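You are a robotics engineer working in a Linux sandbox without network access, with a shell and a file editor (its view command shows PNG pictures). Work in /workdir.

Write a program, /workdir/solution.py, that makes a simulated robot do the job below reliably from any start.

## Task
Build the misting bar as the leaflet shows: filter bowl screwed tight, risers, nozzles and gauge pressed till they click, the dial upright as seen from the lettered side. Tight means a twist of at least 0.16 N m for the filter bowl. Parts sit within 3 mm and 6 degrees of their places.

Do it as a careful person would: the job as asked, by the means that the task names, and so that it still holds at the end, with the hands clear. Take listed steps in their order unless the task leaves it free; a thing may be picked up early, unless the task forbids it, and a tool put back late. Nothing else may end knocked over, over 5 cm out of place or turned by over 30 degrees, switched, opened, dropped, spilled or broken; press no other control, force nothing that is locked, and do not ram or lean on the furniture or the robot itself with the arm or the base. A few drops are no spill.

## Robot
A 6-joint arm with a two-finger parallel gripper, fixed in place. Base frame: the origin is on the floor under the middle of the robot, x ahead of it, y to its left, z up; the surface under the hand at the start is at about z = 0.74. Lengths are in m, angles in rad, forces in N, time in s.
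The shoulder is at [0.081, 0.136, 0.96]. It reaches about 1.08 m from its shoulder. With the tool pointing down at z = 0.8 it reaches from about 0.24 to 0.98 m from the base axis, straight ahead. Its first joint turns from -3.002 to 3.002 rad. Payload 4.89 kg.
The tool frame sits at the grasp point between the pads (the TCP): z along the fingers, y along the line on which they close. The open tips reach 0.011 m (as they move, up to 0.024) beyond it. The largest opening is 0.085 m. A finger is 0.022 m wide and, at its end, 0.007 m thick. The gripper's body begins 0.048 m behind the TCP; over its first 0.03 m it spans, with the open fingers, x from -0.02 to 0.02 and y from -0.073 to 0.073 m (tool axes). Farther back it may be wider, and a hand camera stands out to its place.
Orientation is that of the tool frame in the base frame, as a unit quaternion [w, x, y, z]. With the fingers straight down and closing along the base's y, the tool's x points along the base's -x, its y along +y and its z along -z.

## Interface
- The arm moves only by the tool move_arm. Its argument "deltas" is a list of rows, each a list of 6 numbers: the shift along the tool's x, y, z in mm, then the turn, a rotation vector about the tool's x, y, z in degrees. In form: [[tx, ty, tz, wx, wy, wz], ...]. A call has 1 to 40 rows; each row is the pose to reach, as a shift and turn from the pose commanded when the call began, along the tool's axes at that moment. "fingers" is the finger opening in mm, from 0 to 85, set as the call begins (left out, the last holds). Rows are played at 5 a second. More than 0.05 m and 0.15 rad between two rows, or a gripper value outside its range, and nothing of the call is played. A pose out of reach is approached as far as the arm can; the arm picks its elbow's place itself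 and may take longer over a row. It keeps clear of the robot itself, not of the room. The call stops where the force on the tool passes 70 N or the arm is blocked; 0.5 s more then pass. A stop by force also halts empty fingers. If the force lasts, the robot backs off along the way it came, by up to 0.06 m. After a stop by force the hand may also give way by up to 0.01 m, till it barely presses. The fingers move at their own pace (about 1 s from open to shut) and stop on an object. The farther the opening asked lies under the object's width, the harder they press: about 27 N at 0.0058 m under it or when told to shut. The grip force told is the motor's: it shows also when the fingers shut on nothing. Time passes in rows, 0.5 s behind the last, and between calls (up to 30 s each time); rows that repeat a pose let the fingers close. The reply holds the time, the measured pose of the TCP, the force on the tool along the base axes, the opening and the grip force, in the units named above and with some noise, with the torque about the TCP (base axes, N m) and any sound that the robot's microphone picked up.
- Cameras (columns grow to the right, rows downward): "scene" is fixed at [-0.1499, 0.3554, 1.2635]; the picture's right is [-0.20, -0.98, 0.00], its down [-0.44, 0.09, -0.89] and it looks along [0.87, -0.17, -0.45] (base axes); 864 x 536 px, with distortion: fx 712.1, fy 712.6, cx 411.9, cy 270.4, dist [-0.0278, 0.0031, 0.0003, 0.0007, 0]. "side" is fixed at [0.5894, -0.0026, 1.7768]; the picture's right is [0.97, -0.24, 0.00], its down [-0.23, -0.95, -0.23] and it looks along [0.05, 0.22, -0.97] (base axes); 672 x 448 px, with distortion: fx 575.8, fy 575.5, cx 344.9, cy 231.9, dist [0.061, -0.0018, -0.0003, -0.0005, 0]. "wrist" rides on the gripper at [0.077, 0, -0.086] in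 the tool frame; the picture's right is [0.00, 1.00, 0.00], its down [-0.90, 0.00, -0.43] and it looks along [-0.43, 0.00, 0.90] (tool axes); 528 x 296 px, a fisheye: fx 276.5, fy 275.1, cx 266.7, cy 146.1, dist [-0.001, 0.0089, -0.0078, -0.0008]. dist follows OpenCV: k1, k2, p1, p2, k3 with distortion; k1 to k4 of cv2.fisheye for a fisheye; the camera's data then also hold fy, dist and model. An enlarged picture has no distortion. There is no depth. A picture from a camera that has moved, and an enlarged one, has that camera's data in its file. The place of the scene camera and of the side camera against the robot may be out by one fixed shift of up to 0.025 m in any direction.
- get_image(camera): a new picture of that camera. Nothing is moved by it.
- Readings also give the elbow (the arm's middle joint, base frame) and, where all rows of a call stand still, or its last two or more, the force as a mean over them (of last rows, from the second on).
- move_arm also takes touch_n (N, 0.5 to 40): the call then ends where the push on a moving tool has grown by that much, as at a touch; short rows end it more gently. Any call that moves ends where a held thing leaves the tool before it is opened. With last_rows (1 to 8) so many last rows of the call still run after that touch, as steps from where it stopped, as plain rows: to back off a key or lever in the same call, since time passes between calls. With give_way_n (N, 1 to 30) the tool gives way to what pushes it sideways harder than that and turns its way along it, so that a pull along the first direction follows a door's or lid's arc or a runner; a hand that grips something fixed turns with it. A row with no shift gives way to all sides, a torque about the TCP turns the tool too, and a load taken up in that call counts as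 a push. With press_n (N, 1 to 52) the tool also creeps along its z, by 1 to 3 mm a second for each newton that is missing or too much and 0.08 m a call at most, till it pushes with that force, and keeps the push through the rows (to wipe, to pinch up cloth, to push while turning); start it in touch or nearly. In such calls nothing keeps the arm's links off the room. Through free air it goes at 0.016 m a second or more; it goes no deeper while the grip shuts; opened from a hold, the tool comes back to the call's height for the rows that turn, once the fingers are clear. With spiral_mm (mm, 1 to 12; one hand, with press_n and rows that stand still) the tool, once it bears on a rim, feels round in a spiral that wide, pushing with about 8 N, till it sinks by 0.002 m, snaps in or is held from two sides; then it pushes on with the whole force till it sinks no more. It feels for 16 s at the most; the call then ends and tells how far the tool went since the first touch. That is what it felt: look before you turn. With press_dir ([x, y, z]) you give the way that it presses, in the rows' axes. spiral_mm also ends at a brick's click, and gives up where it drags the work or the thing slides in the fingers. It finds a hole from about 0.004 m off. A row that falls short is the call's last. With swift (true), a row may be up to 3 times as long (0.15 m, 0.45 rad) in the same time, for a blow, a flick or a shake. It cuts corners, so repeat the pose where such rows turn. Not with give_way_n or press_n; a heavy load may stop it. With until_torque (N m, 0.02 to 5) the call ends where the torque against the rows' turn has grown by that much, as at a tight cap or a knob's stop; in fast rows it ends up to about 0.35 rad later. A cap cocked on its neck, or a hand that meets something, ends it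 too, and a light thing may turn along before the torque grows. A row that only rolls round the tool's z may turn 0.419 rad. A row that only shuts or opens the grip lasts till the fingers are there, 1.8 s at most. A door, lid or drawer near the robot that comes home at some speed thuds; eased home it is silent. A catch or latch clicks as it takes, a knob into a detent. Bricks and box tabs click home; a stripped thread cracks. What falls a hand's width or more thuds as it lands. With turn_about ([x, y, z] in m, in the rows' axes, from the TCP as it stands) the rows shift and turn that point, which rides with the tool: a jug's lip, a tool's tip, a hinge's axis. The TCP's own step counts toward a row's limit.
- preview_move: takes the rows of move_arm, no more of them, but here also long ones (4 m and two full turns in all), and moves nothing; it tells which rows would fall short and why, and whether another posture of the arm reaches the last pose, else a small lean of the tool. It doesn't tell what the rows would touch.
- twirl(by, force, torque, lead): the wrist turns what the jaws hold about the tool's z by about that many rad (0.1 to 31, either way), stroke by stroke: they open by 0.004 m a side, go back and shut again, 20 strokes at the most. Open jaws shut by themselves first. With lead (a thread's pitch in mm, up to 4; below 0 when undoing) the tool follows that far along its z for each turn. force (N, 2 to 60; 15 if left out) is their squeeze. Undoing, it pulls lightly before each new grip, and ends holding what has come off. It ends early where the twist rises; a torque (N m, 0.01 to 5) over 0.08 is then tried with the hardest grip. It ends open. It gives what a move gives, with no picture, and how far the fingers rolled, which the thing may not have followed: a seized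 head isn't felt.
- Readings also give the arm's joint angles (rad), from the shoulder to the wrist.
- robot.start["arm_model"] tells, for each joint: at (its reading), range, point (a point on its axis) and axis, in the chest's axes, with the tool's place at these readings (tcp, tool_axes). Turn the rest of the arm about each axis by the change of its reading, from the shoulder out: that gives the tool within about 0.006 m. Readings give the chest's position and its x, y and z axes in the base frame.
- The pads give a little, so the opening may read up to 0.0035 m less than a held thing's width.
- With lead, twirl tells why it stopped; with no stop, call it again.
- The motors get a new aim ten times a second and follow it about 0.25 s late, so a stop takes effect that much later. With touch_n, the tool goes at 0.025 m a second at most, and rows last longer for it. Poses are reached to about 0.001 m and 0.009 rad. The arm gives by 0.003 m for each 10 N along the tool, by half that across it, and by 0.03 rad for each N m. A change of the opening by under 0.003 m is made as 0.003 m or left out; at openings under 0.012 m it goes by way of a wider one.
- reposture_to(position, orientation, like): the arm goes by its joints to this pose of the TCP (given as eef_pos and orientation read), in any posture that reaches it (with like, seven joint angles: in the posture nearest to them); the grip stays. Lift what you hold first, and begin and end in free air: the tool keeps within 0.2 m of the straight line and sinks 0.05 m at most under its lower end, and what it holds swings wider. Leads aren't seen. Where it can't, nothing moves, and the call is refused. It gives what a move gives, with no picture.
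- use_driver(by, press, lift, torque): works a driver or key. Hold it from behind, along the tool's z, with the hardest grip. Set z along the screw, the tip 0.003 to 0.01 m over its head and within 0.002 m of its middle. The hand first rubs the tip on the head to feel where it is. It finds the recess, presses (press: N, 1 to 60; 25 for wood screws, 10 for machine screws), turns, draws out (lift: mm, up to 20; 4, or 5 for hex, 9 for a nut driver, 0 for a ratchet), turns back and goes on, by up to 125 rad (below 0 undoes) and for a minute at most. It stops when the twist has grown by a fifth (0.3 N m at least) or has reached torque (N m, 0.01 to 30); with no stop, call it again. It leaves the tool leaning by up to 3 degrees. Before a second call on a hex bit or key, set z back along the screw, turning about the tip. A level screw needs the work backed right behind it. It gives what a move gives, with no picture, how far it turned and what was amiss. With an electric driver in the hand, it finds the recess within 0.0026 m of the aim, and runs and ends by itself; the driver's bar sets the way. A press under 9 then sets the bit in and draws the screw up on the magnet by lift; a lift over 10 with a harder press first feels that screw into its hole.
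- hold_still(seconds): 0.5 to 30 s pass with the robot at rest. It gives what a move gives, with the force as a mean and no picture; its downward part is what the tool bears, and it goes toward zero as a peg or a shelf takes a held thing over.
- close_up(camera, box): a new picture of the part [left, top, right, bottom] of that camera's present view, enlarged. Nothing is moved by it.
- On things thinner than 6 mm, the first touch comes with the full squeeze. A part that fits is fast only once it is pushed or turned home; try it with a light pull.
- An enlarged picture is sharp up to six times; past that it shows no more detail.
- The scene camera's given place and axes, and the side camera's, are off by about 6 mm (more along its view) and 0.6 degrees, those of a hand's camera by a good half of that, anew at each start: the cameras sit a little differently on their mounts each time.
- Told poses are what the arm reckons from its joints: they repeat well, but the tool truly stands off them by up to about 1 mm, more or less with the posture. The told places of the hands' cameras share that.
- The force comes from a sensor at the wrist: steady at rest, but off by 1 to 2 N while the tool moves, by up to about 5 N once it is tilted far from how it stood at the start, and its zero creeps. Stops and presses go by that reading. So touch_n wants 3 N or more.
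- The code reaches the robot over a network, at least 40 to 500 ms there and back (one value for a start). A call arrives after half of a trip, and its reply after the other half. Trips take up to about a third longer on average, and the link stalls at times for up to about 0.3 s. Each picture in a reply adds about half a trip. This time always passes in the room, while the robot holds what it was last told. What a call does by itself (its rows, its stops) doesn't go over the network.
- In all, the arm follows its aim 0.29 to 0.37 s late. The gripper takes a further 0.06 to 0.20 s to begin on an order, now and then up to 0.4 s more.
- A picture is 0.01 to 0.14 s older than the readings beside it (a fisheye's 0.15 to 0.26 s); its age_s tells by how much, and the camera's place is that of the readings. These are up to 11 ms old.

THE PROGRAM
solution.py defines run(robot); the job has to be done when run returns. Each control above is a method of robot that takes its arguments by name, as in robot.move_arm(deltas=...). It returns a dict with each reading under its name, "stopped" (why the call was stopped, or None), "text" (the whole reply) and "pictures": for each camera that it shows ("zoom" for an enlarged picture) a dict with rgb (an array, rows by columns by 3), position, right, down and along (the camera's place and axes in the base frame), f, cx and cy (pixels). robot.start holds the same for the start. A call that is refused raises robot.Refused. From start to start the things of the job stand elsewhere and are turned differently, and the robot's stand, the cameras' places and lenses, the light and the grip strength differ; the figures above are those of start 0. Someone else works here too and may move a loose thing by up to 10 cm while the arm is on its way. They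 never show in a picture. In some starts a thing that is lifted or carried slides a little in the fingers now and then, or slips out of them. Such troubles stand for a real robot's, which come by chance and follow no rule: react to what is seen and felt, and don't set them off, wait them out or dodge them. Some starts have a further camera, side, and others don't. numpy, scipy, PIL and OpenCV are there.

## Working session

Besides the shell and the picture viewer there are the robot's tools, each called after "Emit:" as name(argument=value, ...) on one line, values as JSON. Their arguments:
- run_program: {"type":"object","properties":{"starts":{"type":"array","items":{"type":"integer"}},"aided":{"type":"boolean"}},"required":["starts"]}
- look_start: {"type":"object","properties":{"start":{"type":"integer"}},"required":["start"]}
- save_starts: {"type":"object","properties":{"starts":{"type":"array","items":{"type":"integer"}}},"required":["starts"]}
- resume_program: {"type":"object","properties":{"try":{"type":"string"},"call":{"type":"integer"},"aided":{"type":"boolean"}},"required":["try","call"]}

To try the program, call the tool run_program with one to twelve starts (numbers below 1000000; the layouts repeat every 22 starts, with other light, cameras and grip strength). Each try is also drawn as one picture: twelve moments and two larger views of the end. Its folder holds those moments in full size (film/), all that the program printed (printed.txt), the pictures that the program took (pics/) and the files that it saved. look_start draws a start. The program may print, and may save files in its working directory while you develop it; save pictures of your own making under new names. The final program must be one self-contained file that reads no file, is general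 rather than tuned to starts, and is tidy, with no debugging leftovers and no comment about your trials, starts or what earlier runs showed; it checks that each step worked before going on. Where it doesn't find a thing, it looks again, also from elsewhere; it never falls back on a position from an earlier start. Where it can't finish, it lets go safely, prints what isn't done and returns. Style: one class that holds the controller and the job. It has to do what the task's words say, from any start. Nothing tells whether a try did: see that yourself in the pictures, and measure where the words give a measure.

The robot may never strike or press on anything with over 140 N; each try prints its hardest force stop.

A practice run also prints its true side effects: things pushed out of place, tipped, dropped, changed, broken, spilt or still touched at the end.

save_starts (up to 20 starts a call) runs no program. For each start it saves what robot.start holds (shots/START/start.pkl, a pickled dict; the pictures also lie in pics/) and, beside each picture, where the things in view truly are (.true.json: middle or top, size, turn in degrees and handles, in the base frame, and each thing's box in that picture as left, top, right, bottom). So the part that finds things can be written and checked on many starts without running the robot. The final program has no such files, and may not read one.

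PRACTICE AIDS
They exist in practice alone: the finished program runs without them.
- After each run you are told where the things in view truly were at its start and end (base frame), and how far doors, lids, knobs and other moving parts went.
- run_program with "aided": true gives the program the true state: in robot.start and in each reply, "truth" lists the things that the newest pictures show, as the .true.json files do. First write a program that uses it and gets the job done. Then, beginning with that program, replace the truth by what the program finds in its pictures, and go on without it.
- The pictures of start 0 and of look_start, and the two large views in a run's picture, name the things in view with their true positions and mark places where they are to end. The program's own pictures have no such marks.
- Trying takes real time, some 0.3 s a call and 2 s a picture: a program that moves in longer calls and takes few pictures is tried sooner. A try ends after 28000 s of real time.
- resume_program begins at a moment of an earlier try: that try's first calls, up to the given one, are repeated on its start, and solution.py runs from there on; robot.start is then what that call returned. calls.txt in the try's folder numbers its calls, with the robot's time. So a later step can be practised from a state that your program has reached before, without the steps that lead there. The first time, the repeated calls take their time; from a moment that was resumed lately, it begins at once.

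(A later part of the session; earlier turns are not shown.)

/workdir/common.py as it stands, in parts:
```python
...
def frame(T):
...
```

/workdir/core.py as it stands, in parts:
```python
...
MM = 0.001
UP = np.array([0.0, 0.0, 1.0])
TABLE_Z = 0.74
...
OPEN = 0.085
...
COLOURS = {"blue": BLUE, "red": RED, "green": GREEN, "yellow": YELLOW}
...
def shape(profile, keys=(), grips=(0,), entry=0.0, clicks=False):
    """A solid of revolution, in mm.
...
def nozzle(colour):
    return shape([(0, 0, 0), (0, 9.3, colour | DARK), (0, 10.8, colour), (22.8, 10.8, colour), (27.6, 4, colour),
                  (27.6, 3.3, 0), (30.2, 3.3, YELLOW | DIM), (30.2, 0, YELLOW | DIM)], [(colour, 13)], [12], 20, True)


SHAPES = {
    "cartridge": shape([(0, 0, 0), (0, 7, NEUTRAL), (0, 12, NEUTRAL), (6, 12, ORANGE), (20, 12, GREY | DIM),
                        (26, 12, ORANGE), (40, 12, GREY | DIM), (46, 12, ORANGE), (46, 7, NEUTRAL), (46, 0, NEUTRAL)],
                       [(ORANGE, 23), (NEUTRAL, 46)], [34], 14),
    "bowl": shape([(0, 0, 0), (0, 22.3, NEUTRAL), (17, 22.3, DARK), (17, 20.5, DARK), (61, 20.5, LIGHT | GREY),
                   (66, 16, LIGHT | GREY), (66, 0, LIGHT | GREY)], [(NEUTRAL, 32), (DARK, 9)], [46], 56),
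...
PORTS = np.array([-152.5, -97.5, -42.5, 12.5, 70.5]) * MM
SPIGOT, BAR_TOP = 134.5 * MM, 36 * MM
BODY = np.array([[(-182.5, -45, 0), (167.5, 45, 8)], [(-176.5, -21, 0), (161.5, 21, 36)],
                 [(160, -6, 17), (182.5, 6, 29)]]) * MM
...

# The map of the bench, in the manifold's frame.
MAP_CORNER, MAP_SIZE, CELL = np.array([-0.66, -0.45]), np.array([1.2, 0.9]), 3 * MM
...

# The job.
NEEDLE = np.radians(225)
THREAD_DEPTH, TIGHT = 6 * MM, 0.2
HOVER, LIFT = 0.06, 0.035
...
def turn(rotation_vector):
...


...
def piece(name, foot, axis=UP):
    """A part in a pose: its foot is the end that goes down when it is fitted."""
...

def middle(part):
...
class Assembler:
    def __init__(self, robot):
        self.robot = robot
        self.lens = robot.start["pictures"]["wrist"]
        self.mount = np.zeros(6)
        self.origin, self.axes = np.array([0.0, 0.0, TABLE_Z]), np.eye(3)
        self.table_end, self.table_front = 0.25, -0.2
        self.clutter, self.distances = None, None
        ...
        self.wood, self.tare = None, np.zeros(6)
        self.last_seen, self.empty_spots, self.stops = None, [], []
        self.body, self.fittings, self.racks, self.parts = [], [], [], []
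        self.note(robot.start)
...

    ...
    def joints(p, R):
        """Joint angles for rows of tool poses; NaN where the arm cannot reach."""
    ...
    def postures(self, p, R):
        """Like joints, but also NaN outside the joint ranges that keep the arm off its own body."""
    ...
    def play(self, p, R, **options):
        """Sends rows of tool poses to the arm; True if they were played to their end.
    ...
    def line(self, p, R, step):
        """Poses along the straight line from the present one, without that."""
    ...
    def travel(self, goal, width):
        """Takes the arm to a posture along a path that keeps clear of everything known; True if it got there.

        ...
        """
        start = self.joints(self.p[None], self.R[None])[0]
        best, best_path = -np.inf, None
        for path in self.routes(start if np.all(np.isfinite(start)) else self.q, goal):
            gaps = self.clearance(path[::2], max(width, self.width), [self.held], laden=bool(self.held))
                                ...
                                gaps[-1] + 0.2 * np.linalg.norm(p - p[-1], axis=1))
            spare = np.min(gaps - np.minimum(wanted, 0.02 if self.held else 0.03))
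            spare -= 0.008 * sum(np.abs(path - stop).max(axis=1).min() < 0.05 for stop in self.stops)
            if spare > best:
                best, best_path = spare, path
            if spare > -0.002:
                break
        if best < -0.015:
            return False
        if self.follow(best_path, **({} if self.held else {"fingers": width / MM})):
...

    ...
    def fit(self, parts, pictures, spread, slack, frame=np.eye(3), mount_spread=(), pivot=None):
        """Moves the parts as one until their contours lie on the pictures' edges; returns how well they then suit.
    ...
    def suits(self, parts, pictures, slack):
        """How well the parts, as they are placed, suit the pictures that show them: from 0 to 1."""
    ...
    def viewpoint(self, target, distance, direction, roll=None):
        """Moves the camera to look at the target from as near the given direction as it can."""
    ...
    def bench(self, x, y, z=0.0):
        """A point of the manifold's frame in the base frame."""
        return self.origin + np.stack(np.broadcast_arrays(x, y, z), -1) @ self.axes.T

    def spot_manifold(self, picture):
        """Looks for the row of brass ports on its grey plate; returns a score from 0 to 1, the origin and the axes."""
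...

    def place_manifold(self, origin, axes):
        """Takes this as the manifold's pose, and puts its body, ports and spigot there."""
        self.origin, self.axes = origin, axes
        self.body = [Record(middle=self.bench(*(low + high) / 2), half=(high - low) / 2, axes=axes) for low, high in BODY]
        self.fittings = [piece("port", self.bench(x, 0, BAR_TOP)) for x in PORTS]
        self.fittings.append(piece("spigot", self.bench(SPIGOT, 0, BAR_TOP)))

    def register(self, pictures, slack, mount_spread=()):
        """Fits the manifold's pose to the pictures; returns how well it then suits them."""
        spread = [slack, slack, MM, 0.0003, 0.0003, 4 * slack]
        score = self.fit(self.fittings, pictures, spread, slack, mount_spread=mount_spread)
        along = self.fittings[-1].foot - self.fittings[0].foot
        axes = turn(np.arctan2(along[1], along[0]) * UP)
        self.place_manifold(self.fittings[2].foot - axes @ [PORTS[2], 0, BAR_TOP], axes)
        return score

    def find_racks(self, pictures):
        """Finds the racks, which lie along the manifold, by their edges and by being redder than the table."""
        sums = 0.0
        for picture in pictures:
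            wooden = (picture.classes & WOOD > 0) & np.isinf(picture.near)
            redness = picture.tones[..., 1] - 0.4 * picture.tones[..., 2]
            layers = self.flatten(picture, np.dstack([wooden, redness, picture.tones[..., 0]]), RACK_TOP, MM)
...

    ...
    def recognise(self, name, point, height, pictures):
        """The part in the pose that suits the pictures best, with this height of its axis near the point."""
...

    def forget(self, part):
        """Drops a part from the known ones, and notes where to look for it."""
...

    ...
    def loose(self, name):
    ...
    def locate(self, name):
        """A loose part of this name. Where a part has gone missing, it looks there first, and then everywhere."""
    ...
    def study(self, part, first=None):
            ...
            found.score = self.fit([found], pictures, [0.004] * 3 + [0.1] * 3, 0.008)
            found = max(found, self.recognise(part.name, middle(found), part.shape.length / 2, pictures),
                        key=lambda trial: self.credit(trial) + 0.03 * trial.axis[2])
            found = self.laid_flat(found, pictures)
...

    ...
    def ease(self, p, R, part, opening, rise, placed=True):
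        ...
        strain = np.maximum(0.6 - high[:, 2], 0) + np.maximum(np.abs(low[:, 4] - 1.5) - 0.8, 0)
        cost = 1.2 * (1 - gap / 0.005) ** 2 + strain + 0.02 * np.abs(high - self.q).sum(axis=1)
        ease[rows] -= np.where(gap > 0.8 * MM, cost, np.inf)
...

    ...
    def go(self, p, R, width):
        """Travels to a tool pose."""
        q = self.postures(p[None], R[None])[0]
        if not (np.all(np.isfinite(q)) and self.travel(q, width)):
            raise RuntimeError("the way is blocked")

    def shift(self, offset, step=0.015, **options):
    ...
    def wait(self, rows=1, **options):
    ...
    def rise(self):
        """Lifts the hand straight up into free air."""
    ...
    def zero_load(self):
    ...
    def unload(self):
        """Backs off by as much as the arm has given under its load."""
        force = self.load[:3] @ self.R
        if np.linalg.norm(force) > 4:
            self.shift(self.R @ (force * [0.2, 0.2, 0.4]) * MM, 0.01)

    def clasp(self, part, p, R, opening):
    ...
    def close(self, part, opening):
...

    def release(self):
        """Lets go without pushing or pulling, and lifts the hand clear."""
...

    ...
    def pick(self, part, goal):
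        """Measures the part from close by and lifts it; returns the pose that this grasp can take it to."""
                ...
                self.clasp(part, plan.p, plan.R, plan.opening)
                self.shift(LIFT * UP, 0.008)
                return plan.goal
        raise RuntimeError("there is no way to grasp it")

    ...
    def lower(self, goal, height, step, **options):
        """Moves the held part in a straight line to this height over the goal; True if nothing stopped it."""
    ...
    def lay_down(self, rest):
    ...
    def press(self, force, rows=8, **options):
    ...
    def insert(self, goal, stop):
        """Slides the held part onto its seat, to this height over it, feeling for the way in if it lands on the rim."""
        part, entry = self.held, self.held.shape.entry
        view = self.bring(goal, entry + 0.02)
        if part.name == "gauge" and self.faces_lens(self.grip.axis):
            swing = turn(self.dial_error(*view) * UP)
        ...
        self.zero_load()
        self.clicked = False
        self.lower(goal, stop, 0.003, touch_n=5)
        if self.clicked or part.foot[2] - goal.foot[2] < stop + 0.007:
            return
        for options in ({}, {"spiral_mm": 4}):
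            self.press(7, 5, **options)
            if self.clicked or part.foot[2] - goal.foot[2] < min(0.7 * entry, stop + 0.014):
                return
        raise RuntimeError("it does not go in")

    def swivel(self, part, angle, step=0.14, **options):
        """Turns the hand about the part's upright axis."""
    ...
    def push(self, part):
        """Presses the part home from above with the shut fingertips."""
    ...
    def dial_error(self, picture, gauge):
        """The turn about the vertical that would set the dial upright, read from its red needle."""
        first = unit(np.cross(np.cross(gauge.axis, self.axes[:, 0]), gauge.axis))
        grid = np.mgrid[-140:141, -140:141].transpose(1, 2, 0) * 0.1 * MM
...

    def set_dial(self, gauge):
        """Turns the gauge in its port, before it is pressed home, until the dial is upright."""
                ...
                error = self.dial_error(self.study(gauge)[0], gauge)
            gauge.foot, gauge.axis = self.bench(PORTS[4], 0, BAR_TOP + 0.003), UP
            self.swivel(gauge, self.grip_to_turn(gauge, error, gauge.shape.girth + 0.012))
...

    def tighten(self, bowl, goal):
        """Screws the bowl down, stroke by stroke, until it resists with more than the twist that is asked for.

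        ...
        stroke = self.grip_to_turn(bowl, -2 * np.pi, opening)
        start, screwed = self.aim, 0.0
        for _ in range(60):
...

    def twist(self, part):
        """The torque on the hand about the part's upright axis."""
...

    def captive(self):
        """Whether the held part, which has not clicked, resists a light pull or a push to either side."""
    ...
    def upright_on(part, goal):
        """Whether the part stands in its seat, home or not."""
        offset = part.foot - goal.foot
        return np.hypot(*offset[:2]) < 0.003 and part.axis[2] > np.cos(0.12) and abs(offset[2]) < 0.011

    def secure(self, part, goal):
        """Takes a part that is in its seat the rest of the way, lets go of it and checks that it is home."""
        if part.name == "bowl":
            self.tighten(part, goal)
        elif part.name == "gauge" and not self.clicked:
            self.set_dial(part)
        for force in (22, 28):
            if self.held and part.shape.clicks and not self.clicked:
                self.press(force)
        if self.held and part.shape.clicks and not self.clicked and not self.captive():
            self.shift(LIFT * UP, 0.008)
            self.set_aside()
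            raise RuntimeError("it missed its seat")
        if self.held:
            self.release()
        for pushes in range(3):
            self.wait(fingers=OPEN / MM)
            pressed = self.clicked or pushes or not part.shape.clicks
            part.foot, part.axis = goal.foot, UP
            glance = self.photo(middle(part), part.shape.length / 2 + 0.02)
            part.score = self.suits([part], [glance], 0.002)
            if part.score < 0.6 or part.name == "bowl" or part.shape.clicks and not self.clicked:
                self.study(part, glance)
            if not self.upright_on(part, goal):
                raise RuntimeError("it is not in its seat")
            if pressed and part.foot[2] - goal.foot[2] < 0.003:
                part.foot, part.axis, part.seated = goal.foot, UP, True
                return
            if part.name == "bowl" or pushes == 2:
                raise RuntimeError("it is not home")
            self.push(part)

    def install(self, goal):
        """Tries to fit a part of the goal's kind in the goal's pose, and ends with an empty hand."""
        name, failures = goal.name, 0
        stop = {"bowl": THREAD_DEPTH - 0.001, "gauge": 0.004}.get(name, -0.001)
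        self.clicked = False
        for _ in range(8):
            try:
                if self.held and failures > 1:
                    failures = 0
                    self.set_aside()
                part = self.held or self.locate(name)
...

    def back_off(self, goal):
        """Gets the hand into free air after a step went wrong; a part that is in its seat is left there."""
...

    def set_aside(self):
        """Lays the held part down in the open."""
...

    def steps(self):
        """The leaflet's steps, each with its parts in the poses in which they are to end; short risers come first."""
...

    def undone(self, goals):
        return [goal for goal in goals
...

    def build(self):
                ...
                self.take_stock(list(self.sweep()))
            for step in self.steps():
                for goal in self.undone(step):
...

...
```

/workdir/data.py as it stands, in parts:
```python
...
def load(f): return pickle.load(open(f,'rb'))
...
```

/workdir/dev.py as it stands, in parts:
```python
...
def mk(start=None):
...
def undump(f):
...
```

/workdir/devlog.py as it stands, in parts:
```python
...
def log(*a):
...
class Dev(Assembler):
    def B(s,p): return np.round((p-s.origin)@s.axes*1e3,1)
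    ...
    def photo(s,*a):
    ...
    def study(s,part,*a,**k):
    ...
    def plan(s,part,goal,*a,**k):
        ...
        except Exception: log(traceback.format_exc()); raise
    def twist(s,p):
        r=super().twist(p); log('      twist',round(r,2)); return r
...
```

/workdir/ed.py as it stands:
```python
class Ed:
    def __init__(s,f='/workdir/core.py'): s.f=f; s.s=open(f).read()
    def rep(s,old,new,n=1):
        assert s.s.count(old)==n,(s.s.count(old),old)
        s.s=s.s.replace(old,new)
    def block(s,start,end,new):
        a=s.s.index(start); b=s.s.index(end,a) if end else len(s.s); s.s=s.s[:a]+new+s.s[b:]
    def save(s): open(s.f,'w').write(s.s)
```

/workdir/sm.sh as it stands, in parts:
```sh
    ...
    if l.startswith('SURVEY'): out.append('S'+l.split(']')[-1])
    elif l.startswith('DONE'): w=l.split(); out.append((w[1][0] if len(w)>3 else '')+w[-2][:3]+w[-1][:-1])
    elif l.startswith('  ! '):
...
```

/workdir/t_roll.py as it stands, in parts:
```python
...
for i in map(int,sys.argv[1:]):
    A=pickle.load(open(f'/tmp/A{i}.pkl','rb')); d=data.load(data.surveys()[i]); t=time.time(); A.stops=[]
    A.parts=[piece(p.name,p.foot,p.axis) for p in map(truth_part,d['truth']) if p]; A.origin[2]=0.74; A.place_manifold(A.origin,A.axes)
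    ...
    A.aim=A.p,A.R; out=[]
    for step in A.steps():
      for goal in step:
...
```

```bash
cd /workdir; python3 - <<'P'
from ed import Ed
e=Ed()
e.rep('''        self.origin, self.axes = np.array([0.0, 0.0, TABLE_Z]), np.eye(3)
''','''        self.origin, self.axes = TABLE_Z * UP, np.eye(3)
        self.bar, self.disturbed, self.screwed = Record(origin=self.origin, axes=self.axes), False, 0.0
        self.steps = [[piece(name, self.bench(x, 0, BAR_TOP + z)) for name, x, z in step] for step in STEPS]
''')
e.rep('''# The job.
NEEDLE''','''# The leaflet's steps, each with its parts, their places along the manifold and their heights over it.
RISERS = sorted((SHAPES[f"{colour} riser"].length + 2 * MM, colour, x) for colour, x in zip(COLOURS, PORTS))
STEPS = [[("cartridge", SPIGOT, 10 * MM)], [("bowl", SPIGOT, 0.0)], [("gauge", PORTS[4], 2 * MM)],
         [(f"{colour} riser", x, 2 * MM) for _, colour, x in RISERS],
         [("strainer", x, top - 15 * MM) for top, _, x in RISERS],
         [(f"{colour} nozzle", x, top - 11 * MM) for top, colour, x in RISERS]]
NEEDLE''')
e.rep("THREAD_DEPTH, TIGHT = 6 * MM, 0.2","THREAD_DEPTH, THREAD_ANGLE, TIGHT = 6 * MM, 6 * np.pi, 0.2")
e.block("    def steps(self):","    def undone","")
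e.rep("self.steps()","self.steps",2)
e.rep("# The map of the bench, in the manifold's frame.","# The map of the bench, in the frame that the manifold had when it was first measured.")
e.rep('"""A point of the manifold\'s frame in the base frame."""','"""A point of the bench\'s frame in the base frame."""')
e.block("    def place_manifold(","    def find_racks",'''    def place_manifold(self, origin, axes):
        """Takes this as the manifold's pose and moves along all that belongs on it, and the map until that is drawn."""
        for part in sum(self.steps, [part for part in self.parts if part.seated]):
            part.foot = origin + axes @ ((part.foot - self.bar.origin) @ self.bar.axes)
        self.bar = Record(origin=origin, axes=axes)
        self.body = [Record(middle=origin + axes @ (low + high) / 2, half=(high - low) / 2, axes=axes)
                     for low, high in BODY]
        self.fittings = [piece("port", origin + axes @ [x, 0, BAR_TOP]) for x in PORTS]
        self.fittings.append(piece("spigot", origin + axes @ [SPIGOT, 0, BAR_TOP]))
        if self.distances is None:
            self.origin, self.axes = origin, axes

    def register(self, pictures, slack, mount_spread=(), lift=MM):
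        """Fits the manifold's pose to the pictures; returns how well it then suits them."""
        spread = [slack, slack, lift, 0.0003, 0.0003, 4 * slack]
        score = self.fit(self.fittings, pictures, spread, slack, mount_spread=mount_spread)
        along = self.fittings[-1].foot - self.fittings[0].foot
        axes = turn(np.arctan2(along[1], along[0]) * UP)
        self.place_manifold(self.fittings[2].foot - axes @ [PORTS[2], 0, BAR_TOP], axes)
        return score

''')
e.rep('''    def forget(self, part):''','''    def remeasure(self):
        """Measures the manifold anew: it stands loose on the table, and work on it can shift it."""
        before, self.disturbed = self.bar, False
        for slack in (0.005, 0.014):
            spot, direction = self.fittings[2].foot, self.bar.axes @ [0, -0.5, 1]
            pictures = [self.photo(spot, 0.14) for roll in (-1.5, 1.5) if self.viewpoint(spot, 0.3, direction, roll)]
            if self.register(pictures, slack, lift=0.01 * MM) > 0.4:
                return
            self.place_manifold(before.origin, before.axes)
            self.viewpoint(before.origin, 0.46, direction, 0.0)
            score, origin, axes = self.spot_manifold(self.photo(before.origin, 0.36))
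            if score > 0.1:
                self.place_manifold(np.r_[origin[:2], before.origin[2]], axes)
        self.place_manifold(before.origin, before.axes)

    def forget(self, part):''')
e.rep("np.cross(gauge.axis, self.axes[:, 0])","np.cross(gauge.axis, self.bar.axes[:, 0])")
e.rep("def set_dial(self, gauge):","def set_dial(self, gauge, goal):")
e.rep("self.set_dial(part)","self.set_dial(part, goal)")
e.rep("gauge.foot, gauge.axis = self.bench(PORTS[4], 0, BAR_TOP + 0.003), UP","gauge.foot, gauge.axis = goal.foot + MM * UP, UP")
# travel
e.rep('''            spare = np.min(gaps - np.minimum(wanted, 0.02 if self.held else 0.03))
            spare -= 0.008 * sum(np.abs(path - stop).max(axis=1).min() < 0.05 for stop in self.stops)
            if spare > best:
                best, best_path = spare, path
            if spare > -0.002:
                break
        if best < -0.015:
''','''            spare = np.min(worth(gaps) - worth(np.minimum(wanted, 0.02 if self.held else 0.03)))
            spare -= 0.006 * sum(np.abs(path - stop).max(axis=1).min() < 0.05 for stop in self.stops)
            if spare > best:
                best, best_path = spare, path
            if spare > -0.001:
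                break
        if best < -0.012:
''')
e.rep('''        start = self.joints(self.p[None], self.R[None])[0]
        best, best_path = -np.inf, None
''','''        def worth(gap):
            return gap - 0.7 * np.maximum(gap - 0.005, 0)

        start = self.joints(self.p[None], self.R[None])[0]
        best, best_path = -np.inf, None
''')
e.rep('''        """Travels to a tool pose."""
        q = self.postures(p[None], R[None])[0]
        if not (np.all(np.isfinite(q)) and self.travel(q, width)):
''','''        """Travels to a tool pose; one that cannot be reached is avoided from then on."""
        q = self.postures(p[None], R[None])[0]
        if not (np.all(np.isfinite(q)) and self.travel(q, width)):
            self.dead_ends.append(q)
''')
e.rep("self.last_seen, self.empty_spots, self.stops = None, [], []","self.last_seen, self.empty_spots, self.stops, self.dead_ends = None, [], [], []")
e.rep('''        cost = 1.2 * (1 - gap / 0.005) ** 2 + strain''','''        strain += 0.3 * sum(np.abs(high - q).max(axis=1) < 0.3 for q in self.dead_ends)
        cost = 1.2 * (1 - gap / 0.005) ** 2 + strain''')
# flipped recognition
e.rep('[(colour, 13)], [12], 20, True)','[(colour, 12)], [12], 20, True)')
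e.rep('''            found = max(found, self.recognise(part.name, middle(found), part.shape.length / 2, pictures),
''','''            height = part.shape.keys[0][1] * MM
            found = max(found, self.recognise(part.name, found.foot + height * found.axis, height, pictures),
''')
e.rep('''        force = self.load[:3] @ self.R
        if np.linalg.norm(force) > 4:
            self.shift(self.R @ (force * [0.2, 0.2, 0.4]) * MM, 0.01)
''','''        for least in (4, 7, 7):
            force = self.load[:3] @ self.R
            if np.linalg.norm(force) > least:
                self.shift(self.R @ (force * [0.2, 0.2, 0.4]) * MM, 0.01)
''')
e.rep('''                self.shift(LIFT * UP, 0.008)
                return plan.goal
''','''                self.lift()
                return plan.goal
''')
e.rep('''    def release(self):''','''    def lift(self):
        """Lifts what is in the fingers, gently at first; lets go of it if it turns out to be fast on something."""
        p = self.aim[0] + LIFT * np.linspace(0.2, 1, 10)[:, None] ** 2 * UP
        if not self.play(p, np.repeat(self.aim[1][None], len(p), 0), touch_n=8):
            self.disturbed = True
            self.release()
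            raise RuntimeError("it does not come away")

    def release(self):''')
e.rep('''            self.shift(LIFT * UP, 0.008)
            self.set_aside()
''','''            self.lift()
            self.set_aside()
''')
e.rep('''        if self.clicked or part.foot[2] - goal.foot[2] < stop + 0.007:
            return
        for options in ({}, {"spiral_mm": 4}):
            self.press(7, 5, **options)
            if self.clicked or part.foot[2] - goal.foot[2] < min(0.7 * entry, stop + 0.014):
                return
        raise RuntimeError("it does not go in")
''','''        for options in (None, {}, {"spiral_mm": 4}):
            if options is not None:
                self.press(7, 5, **options)
            height = part.foot[2] - goal.foot[2]
            if self.clicked or height < stop + 0.007:
                return
            if options is not None and height < min(0.7 * entry, stop + 0.014):
                return self.release()
        raise RuntimeError("it does not go in")
''')
e.rep('''        """Slides the held part onto its seat, to this height over it, feeling for the way in if it lands on the rim."""''',
'''        """Slides the held part onto its seat, to this height over it, feeling for the way in if it lands on the rim.

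        A part that stalls half way is askew or has slid in the fingers; it is let go, so that it settles.
        """''')
e.rep("        self.clicked = False\n        self.lower(goal, stop","        self.clicked, self.screwed = False, 0.0\n        self.lower(goal, stop")
e.block('''        start, screwed = self.aim, 0.0''','''    def twist(self''','''        start, self.disturbed = self.aim, True
        for _ in range(60):
            self.zero_load()
            step = 0.14 if self.screwed - stroke < 0.9 * THREAD_ANGLE else 0.07
            if not self.swivel(bowl, stroke, step, until_torque=1.2 * TIGHT):
                for _ in range(4):
                    if self.twist(bowl) < 1.6 * TIGHT:
                        self.swivel(bowl, -0.035)
            self.wait(2)
            twist, self.held = self.twist(bowl), None
            self.wait(fingers=opening / MM)
            self.wait(2)
            back = np.arctan2(np.cross(self.R[:, 1], start[1][:, 1])[2], start[1][:, 1] @ self.R[:, 1])
            back = (back + 0.3) % (2 * np.pi) - 0.3
            self.screwed += back
            if twist - self.twist(bowl) > TIGHT:
                return self.rise()
            if self.screwed > 2 * THREAD_ANGLE:
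                break
            bowl.foot, bowl.axis = goal.foot + THREAD_DEPTH * UP, UP
            self.swivel(bowl, back)
            self.play(*self.line(*start, 0.01))
            self.close(bowl, opening)
        self.screwed = 0.0
        raise RuntimeError("it does not come tight")

''')
e.rep("return np.hypot(*offset[:2]) < 0.003 and","return np.hypot(*offset[:2]) < 0.005 and")
e.block('''        if part.name == "bowl":
            self.tighten(part, goal)''','''    def back_off''','''        if part.name == "bowl":
            self.tighten(part, goal)
            if self.screwed > 0.75 * THREAD_ANGLE:
                part.foot, part.axis, part.seated = goal.foot, UP, True
                return
        elif part.name == "gauge" and not self.clicked:
            self.set_dial(part, goal)
        for force in (22, 28):
            if self.held and part.shape.clicks and not self.clicked:
                self.press(force)
        if self.held and part.shape.clicks and not self.clicked and not self.captive():
            self.lift()
            self.set_aside()
            raise RuntimeError("it missed its seat")
        if self.held:
            self.release()
        for pushes in range(3):
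            self.wait(fingers=OPEN / MM)
            pressed = self.clicked or pushes or not part.shape.clicks
            part.foot, part.axis = goal.foot, UP
            glance = self.photo(middle(part), part.shape.length / 2 + 0.02)
            part.score = self.suits([part], [glance], 0.002)
            if part.score < 0.6 or part.name == "bowl" or part.shape.clicks and not self.clicked:
                self.study(part, glance)
            if not self.upright_on(part, goal):
                raise RuntimeError("it is not in its seat")
            if pressed and part.foot[2] - goal.foot[2] < 0.003:
                part.foot, part.axis, part.seated = goal.foot, UP, True
                return
            if part.name == "bowl" or pushes == 2:
                raise RuntimeError("it is not home")
            self.push(part)

    def install(self, goal):
        """Tries to fit a part of the goal's kind in the goal's pose, and ends with an empty hand.

        A part that stands in its seat but will not go home is taken out again at every other try.
        """
        name, failures, stubborn = goal.name, 0, False
        stop = {"bowl": THREAD_DEPTH - 0.001, "gauge": 0.004}.get(name, -0.001)
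        self.clicked = False
        for _ in range(8):
            fitting = False
            try:
                if self.held and failures > 1:
                    failures = 0
                    self.set_aside()
                if self.disturbed and not self.held:
                    self.remeasure()
                part = self.held or self.locate(name)
                part = next((other for other in self.loose(name) if self.upright_on(other, goal)), part)
                stubborn = not self.held and not stubborn and self.upright_on(part, goal)
                if not self.held and not stubborn:
                    reached = self.pick(part, goal)
                    if reached is not goal:
                        self.lay_down(reached)
                        continue
                fitting = True
                if self.held:
                    self.insert(goal, stop)
                return self.secure(part, goal)
            except RuntimeError as trouble:
                print(f"{name}: {trouble}")
                failures += 1
                self.disturbed |= fitting
                self.back_off(goal)
        if self.held:
            self.set_aside()

''')
e.save()
P
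python3 - <<'P'
from ed import Ed
e=Ed('/workdir/devlog.py')
e.rep("    def twist(s,p):","""    def remeasure(s):
        b=s.bar; t=s.robot.clock; super().remeasure(); T=[q for q in s.robot.truth if 'manifold' in q['name']]
        log('REMEASURE',np.round((s.bar.origin-b.origin)@b.axes*1e3,1),round(np.degrees(np.arcsin(s.bar.axes[:,0]@b.axes[:,1])),2),'truth',T and (np.round((np.array(T[0]['centre'])-s.bar.origin)@b.axes*1e3,1)[:2],T[0]['yaw'],round(np.degrees(np.arctan2(s.bar.axes[1,0],s.bar.axes[0,0])),2)),round(s.robot.clock-t))
    def register(s,*a,**k):
        r=super().register(*a,**k); log('   register',round(r,2)); return r
    def twist(s,p):""")
e.save()
e=Ed('/workdir/sm.sh')
e.rep("    elif l.startswith('DONE')","    elif l.startswith('REMEAS'): out.append('<R'+re.sub(' +',' ',l[9:]).replace('array','').replace('np.float64','')+'>')\n    elif l.startswith('DONE')")
e.save()
e=Ed('/workdir/t_roll.py'); e.rep("A.stops=[]","A.stops=[]; A.dead_ends=[]; B=mk(); A.steps,A.bar=B.steps,B.bar"); e.rep("A.steps()","A.steps"); e.save()
P
export OMP_NUM_THREADS=1; python3 t_roll.py 0 3; cat > t_study.py <<'P'
from dev import *
import sys
class S(Assembler): pass
for f in sys.argv[1:]:
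    A,pics,part,before,tr=undump(f); it=iter(pics+pics)
    A.photo=lambda *a: next(it); A.travel=lambda *a: True; A.empty_spots=[]
    part.foot,part.axis=before.foot,before.axis
    try: A.study(part)
    except RuntimeError as e: print(e)
    print(f.split('/')[1],part.name,round(part.score,2),np.round((middle(part)-middle(tr))*1e3,1),round(np.degrees(np.arccos(np.clip(part.axis@tr.axis,-1,1)))))
P
python3 t_study.py runs/025_start210/ov/0369_study.pkl
```

```text
0 ynoz:0.7* bnoz:0.7* 5
3 bbow:0.8* sstr:0.1* rnoz:0.7* bnoz:++0.5* 14
025_start210 green nozzle 0.9 [ 0.3 -1.7 -1.2] 0
```

```bash
cd /workdir; export OMP_NUM_THREADS=1; du -sh runs; df -h /workdir | tail -1; ls runs/024_*/ov/*_study.pkl > /tmp/l1; ls runs/025_start2{02,03,04,07,09,10,12,15}/ov/*_study.pkl > /tmp/l2; wc -l /tmp/l1 /tmp/l2; sed -i "s/    print(f.split('\/')\[1\],part.name/    if tr: print(f[5:],part.name/" t_study.py; (timeout 560 python3 t_study.py $(cat /tmp/l1) > /tmp/s1.txt 2>&1 &); timeout 560 python3 t_study.py $(cat /tmp/l2) > /tmp/s2.txt 2>&1; sleep 10; cat /tmp/s1.txt /tmp/s2.txt | python3 -c "
import sys,re,numpy as np
n=0;prev=''
for l in sys.stdin:
    m=re.match(r'(\S+) (.*) ([\d.]+) \[(.*)\] (\d+)',l)
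    if not m: prev=l.strip(); continue
    n+=1; e=np.array(m[4].split(),float)
    if prev or np.linalg.norm(e)>3 or float(m[3])<0.55 or 8<int(m[5]): print(prev,l.strip())
    prev=''
print(n)"
```

```text
6.3G	runs
/dev/vda        252G  7.9G   74G  10% /
  163 /tmp/l1
  149 /tmp/l2
  312 total
 024_start1/ov/0066_study.pkl bowl 0.68 [-1.9 -1.9 -0.5] 87
 024_start1/ov/0433_study.pkl blue nozzle 0.91 [-2.   0.6 -1.3] 91
 024_start1/ov/0442_study.pkl blue nozzle 0.89 [-1.4  0.5 -1.1] 90
 024_start1/ov/0451_study.pkl blue nozzle 0.89 [-1.8  0.7 -1.5] 85
 024_start1/ov/0460_study.pkl blue nozzle 0.93 [-1.2  0.7 -1.4] 84
 024_start1/ov/0473_study.pkl blue nozzle 0.89 [-1.4  0.3 -0.9] 90
it is not where it was 024_start10/ov/0325_study.pkl yellow nozzle 0.94 [ 40.  -46.4   0.4] 107
 024_start10/ov/0337_study.pkl yellow nozzle 0.95 [1.5 0.1 0.3] 90
it is not where it was 024_start10/ov/0360_study.pkl blue nozzle 0.92 [0.2 0.1 0.4] 1
 024_start10/ov/0385_study.pkl blue nozzle 0.87 [0.2 0.2 0.2] 90
it is not where it was 024_start13/ov/0112_study.pkl gauge 0.84 [ -2.5 -40.9  -0.3] 90
 024_start13/ov/0125_study.pkl gauge 0.56 [ 5.7 20.4 -0.5] 97
 024_start13/ov/0323_study.pkl yellow nozzle 0.9 [ 1.2  1.1 -1. ] 96
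 024_start13/ov/0355_study.pkl blue nozzle 0.92 [ 1.6  0.4 -0.9] 95
 024_start2/ov/0282_study.pkl red nozzle 0.86 [ 2.6  0.5 -1.7] 95
it is not where it was 024_start2/ov/0311_study.pkl yellow nozzle 0.92 [-49.6 -61.1  -1.5] 64
 024_start2/ov/0323_study.pkl yellow nozzle 0.92 [ 0.2 -1.3 -2. ] 90
 024_start20/ov/0310_study.pkl red nozzle 0.9 [ 2.   1.3 -0.2] 95
 024_start20/ov/0377_study.pkl green nozzle 0.94 [ 1.3  1.3 -0.4] 95
 024_start20/ov/0386_study.pkl green nozzle 0.93 [ 2.2  0.5 -0.4] 90
 024_start20/ov/0399_study.pkl green nozzle 0.93 [ 1.4  1.4 -0.3] 91
it is not where it was 024_start21/ov/0060_study.pkl bowl 0.63 [-27.6 -59.4  -0.3] 112
 024_start21/ov/0072_study.pkl bowl 0.68 [ 0.7 -1.2 -0.9] 94
 024_start3/ov/0066_study.pkl bowl 0.63 [-0.8  0.2 -0.9] 72
 024_start3/ov/0117_study.pkl bowl 0.68 [ 0.2 -2.3  2.6] 1
 024_start3/ov/0300_study.pkl red nozzle 0.86 [-0.7 -2.2 -1.1] 96
 024_start3/ov/0332_study.pkl yellow nozzle 0.91 [-0.9 -1.7 -0.9] 90
it is not where it was 024_start3/ov/0352_study.pkl blue nozzle 0.78 [12.9 61.4 -2.9] 110
 024_start3/ov/0364_study.pkl blue nozzle 0.89 [-1.2  0.2 -1.1] 96
it is not where it was 024_start8/ov/0118_study.pkl gauge 0.69 [12.9 41.4  0.2] 90
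 024_start8/ov/0130_study.pkl gauge 0.58 [0.5 0.5 0. ] 90
 024_start8/ov/0154_study.pkl gauge 0.55 [ 0.3  0.5 -0.8] 38
 024_start8/ov/0294_study.pkl strainer 0.69 [0.1 2.  2.3] 1
 025_start202/ov/0067_study.pkl bowl 0.67 [-1.6 -0.1 -1.7] 86
 025_start203/ov/0067_study.pkl bowl 0.65 [-1.4 -2.2 -3. ] 85
 025_start203/ov/0384_study.pkl green nozzle 0.94 [-0.9 -0.8 -1.7] 95
 025_start207/ov/0066_study.pkl bowl 0.66 [-1.8 -0.4 -1.4] 72
 025_start207/ov/0118_study.pkl bowl 0.67 [0.  1.8 2.6] 1
 025_start207/ov/0299_study.pkl red nozzle 0.88 [-0.5  1.3 -0.9] 96
 025_start207/ov/0331_study.pkl yellow nozzle 0.92 [-0.4  1.4 -1. ] 90
it is not where it was 025_start209/ov/0356_study.pkl green nozzle 0.92 [-71.9  20.5   0.1] 94
 025_start209/ov/0368_study.pkl green nozzle 0.94 [ 0.4 -0.1 -0. ] 89
 025_start210/ov/0066_study.pkl bowl 0.67 [-0.3 -2.3  0.8] 83
 025_start210/ov/0346_study.pkl blue nozzle 0.76 [ 1.7  0.4 -2.7] 4
 025_start210/ov/0396_study.pkl green nozzle 0.9 [ 0.9 -2.2 -1.5] 96
 025_start210/ov/0400_study.pkl green nozzle 0.91 [ 0.8 -2.1 -1.2] 95
 025_start212/ov/0066_study.pkl bowl 0.67 [-0.4 -2.  -2.2] 74
 025_start212/ov/0379_study.pkl red nozzle 0.84 [ 0.  -0.1 -2.3] 92
 025_start212/ov/0452_study.pkl green nozzle 0.94 [-0.3 -0.4 -2.3] 96
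 025_start215/ov/0068_study.pkl bowl 0.64 [ 0.1 -1.4 -2. ] 84
 025_start215/ov/0336_study.pkl yellow nozzle 0.9 [2.2 1.4 3.3] 1
 025_start215/ov/0369_study.pkl blue nozzle 0.87 [ 0.1 -0.2 -1.2] 90
312
```

```bash
cd /workdir && wc -l core.py && cat solution.py && cat devlog.py && cat sm.sh
```

```text
1673 core.py
import sys; sys.path.insert(0,'/workdir')
import devlog
def run(robot): devlog.run(robot,keep=True)
from core import *
import core, pickle, time, json, os, functools, traceback
from dev import truth_part, overlay
LOG=None
np.set_printoptions(suppress=True,linewidth=200)
def log(*a):
    print(*a,file=LOG,flush=True)
class Proxy:
    def __init__(s,robot,n=0): s.r=robot; s.start=robot.start; s.n=n; s.Refused=robot.Refused; s.truth=[]; s.A=None; s.last=None; s.clock=0; s.pn=0
    def __getattr__(s,name):
        f=getattr(s.r,name)
        def call(**kw):
            try: rep=f(**kw)
            except s.Refused as e:
                log('REFUSED',name,e); raise
            s.n+=1; s.clock=rep.get('clock',s.clock)
            if rep.get('truth'): s.truth=rep['truth']
            if name=='close_up': s.last=rep['pictures']['zoom']; s.pn+=1
            if name=='move_arm':
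                o={k:(np.round(v,2).tolist() if k=='press_dir' else round(float(v),2)) for k,v in kw.items() if k not in('deltas','press_dir')}
                A=s.A; P=(np.array(rep['eef_pos'])-A.origin)@A.axes*1e3
                extra={k:v for k,v in rep.items() if k not in('stopped','text','clock','eef_pos','orientation','force','torque','gripper_width','gripper_force','joint angles','elbow','chest position','chest axes','truth','pictures','mean force') and not k.startswith(('joints allow','stopped in'))}
                log(f"      #{s.n} t{s.clock:.0f} n{len(kw['deltas'])}",o or '',np.round(P,1),'F',np.round(rep['force'],1),'Tz',round(rep['torque'][2],2),'w',round(rep['gripper_width']*1e3,1),(rep['stopped'] or '').replace('stopped in row','STOP').replace('the force on the tool changed by as much as was asked','touch').split('; the comm')[0],extra or '')
            return rep
        return call
class Dev(Assembler):
    def B(s,p): return np.round((p-s.origin)@s.axes*1e3,1)
    def desc(s,p): return f"{p.name} foot{s.B(p.foot)} ax{np.round(p.axis@s.axes,2)} sc{p.score:.2f}"
    def vs(s,p):
        T=[q for q in map(truth_part,s.robot.truth) if q and q.name==p.name]
        if not T: return ''
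        q=min(T,key=lambda q:np.linalg.norm(middle(q)-middle(p)))
        return f"err{np.round((middle(p)-middle(q))@s.axes*1e3,1)} {np.degrees(np.arccos(np.clip(p.axis@q.axis,-1,1))):.0f}d"
    def photo(s,*a):
        P=super().photo(*a); P.rgb=s.robot.last['rgb']; P.n=s.robot.n; P.hand=(s.p,s.R,s.width); s.pics=s.pics[-3:]+[P]; return P
    def draw(s,tag,part,pics):
        for P in pics:
            try: cv2.imwrite(f'ov/{P.n:04d}_{tag}.jpg',overlay(s,P,[part]),[1,85])
            except Exception as e: log('draw',e)
    def dump(s,tag,**kw):
        st={k:v for k,v in s.__dict__.items() if k not in('robot','pics','reply','distances','clutter')}
        pics=[Record(**{**P.__dict__,'blurred':{},'tones':None,'classes':None,'near':None}) for P in kw.pop('pics')]
        pickle.dump(dict(state=st,pics=pics,truth=s.robot.truth,**kw),open(f'ov/{s.robot.n:04d}_{tag}.pkl','wb'))
    def study(s,part,*a,**k):
        before=piece(part.name,part.foot,part.axis); n=s.robot.n
        try: return super().study(part,*a,**k)
        finally:
            pics=[P for P in s.pics if P.n>n]; log('   study',s.desc(part),s.vs(part)); s.draw('study',part,pics)
            if s.keep: s.dump('study',pics=pics,part=part,before=before)
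    def check_grip(s,*a,**k):
        part=s.held; before=piece(part.name,part.foot,part.axis); g=s.grip; f0=g.foot
        P,seen=super().check_grip(*a,**k)
        log('   grip',s.desc(part),'was',s.vs(before),'moved',np.round((s.grip.foot-f0)*1e3,1),'phi',round(np.degrees(np.arctan2(g.axis[0],-g.axis[2])),1),s.vs(part),f'| still {P.still.score:.2f} best {P.best.score:.2f}',s.vs(P.best)); s.draw('grip',seen,[P])
        if s.keep: s.dump('grip',pics=[P],part=part,before=before)
        return P,seen
    def plan(s,part,goal,*a,**k):
        t=time.process_time(); r=super().plan(part,goal,*a,**k)
        if r is None: log(f'   plan None {time.process_time()-t:.1f}s'); return r
        ax=part.axis@r.R
        log(f"   plan merit {r.merit:.2f} phi {np.degrees(np.arctan2(ax[0],-ax[2])):.0f} tilt {np.degrees(np.arccos(-r.R[2,2])):.0f} open {r.opening*1e3:.0f}",'' if r.goal is goal else 'VIA '+s.desc(r.goal),f'{time.process_time()-t:.1f}s'); return r
    def dial_error(s,*a):
        e=super().dial_error(*a); log('   dial',round(np.degrees(e),1)); return e
    def checkpoint(s):
        st={k:v for k,v in s.__dict__.items() if k not in('robot','pics')}
        pickle.dump(st,open(f'ck_{s.robot.n}.pkl','wb')); log(f'CHECKPOINT {s.robot.n}')
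    def install(s,goal):
        if s.only is not None and s.count>=s.only: raise KeyboardInterrupt
        s.count+=1; s.checkpoint(); log('INSTALL',s.desc(goal)); t=s.robot.clock
        r=super().install(goal); log(f'DONE {goal.name} {s.robot.clock-t:.0f}s'); return r
    def survey(s):
        if s.parts: return
        try: super().survey()
        except Exception: log(traceback.format_exc()); raise
        log('SURVEY',np.round(s.origin,4),np.round(s.mount*1e3,1),len(s.parts),'racks',len(s.racks))
        for p in s.parts: log('   ',s.desc(p))
    def build(s):
        try: return super().build()
        except Exception: log(traceback.format_exc()); raise
    def remeasure(s):
        b=s.bar; t=s.robot.clock; super().remeasure(); T=[q for q in s.robot.truth if 'manifold' in q['name']]
        log('REMEASURE',np.round((s.bar.origin-b.origin)@b.axes*1e3,1),round(np.degrees(np.arcsin(s.bar.axes[:,0]@b.axes[:,1])),2),'truth',T and (np.round((np.array(T[0]['centre'])-s.bar.origin)@b.axes*1e3,1)[:2],T[0]['yaw'],round(np.degrees(np.arctan2(s.bar.axes[1,0],s.bar.axes[0,0])),2)),round(s.robot.clock-t))
    def register(s,*a,**k):
        r=super().register(*a,**k); log('   register',round(r,2)); return r
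    def twist(s,p):
        r=super().twist(p); log('      twist',round(r,2)); return r
def traced(name):
    f=getattr(Dev,name)
    @functools.wraps(f)
    def g(s,*a,**k):
        log('  >',name)
        try: return f(s,*a,**k)
        except RuntimeError as e:
            log('  !',name,e); raise
    setattr(Dev,name,g)
for n in 'locate pick clasp release bring insert secure grip_to_turn roll_free push set_dial tighten lay_down set_aside back_off take_stock captive'.split():
    if hasattr(Dev,n): traced(n)
def run(robot,ck=None,only=None,keep=False):
    global LOG
    LOG=open('log.txt','w'); os.makedirs('ov',exist_ok=True); t=time.time()
    R=Proxy(robot,int(ck.split('_')[-1][:-4]) if ck else 0)
    if ck:
        A=Dev.__new__(Dev); A.__dict__.update(pickle.load(open(ck,'rb'))); A.robot=R
        for p in A.parts+A.fittings: p.shape=SHAPES[p.name]
        A.note(robot.start)
    else: A=Dev(R)
    R.A=A; A.pics=[]; A.only=only; A.count=0; A.keep=keep
    try: A.work() if hasattr(A,'work') else A.build()
    except KeyboardInterrupt: A.checkpoint()
    except Exception: log(traceback.format_exc()); print(traceback.format_exc()[-600:])
    print(f'calls {R.n} pics {R.pn} clock {R.clock:.0f} real {time.time()-t:.0f} cpu {time.process_time():.0f}')
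#!/bin/bash
# sm.sh rundirs : troubles only
for r in "$@"; do echo "== $r"; python3 - "$r" <<'P'
import sys,re
L=open(f'/workdir/runs/{sys.argv[1]}/log.txt').read().split('\n'); out=[]; last=''; n=''
for l in L:
    m=re.match(r' +#(\d+)',l)
    if m: n=m[1]
    if l.startswith('SURVEY'): out.append('S'+l.split(']')[-1])
    elif l.startswith('REMEAS'): out.append('<R'+re.sub(' +',' ',l[9:]).replace('array','').replace('np.float64','')+'>')
    elif l.startswith('DONE'): w=l.split(); out.append((w[1][0] if len(w)>3 else '')+w[-2][:3]+w[-1][:-1])
    elif l.startswith('  ! '):
        t=l.split(' ',4)[4]
        if t!=last: out.append(f'[#{n} {t}]')
        last=t; continue
    elif re.match(r'  > (roll_free|push|captive|set_aside)',l): out.append(f'<{l[4:]}#{n}>')
    elif ' grip ' in l and not re.search(r'moved \[ ?-?0\. +-?0\. +-?0\.\]',l): out.append(f'<slid#{n} '+re.sub(' +',' ',l[l.index('was'):l.index('|')])+'>')
    elif ' grip ' in l and (m:=re.search(r'was err\[([^\]]*)',l)) and max(abs(float(v)) for v in m[1].split())>3: out.append(f'<off#{n} {m[1]}>')
    elif 'Error' in l or 'REFUSED' in l: out.append(l[:150])
    elif 'thud' in l or 'crack' in l or '70 N' in l or 'blocked' in l: out.append(f'<#{n} '+re.sub(' +',' ',l[l.index(' w '):])[:70]+'>')
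    last=''
print(*out)
P
done
```

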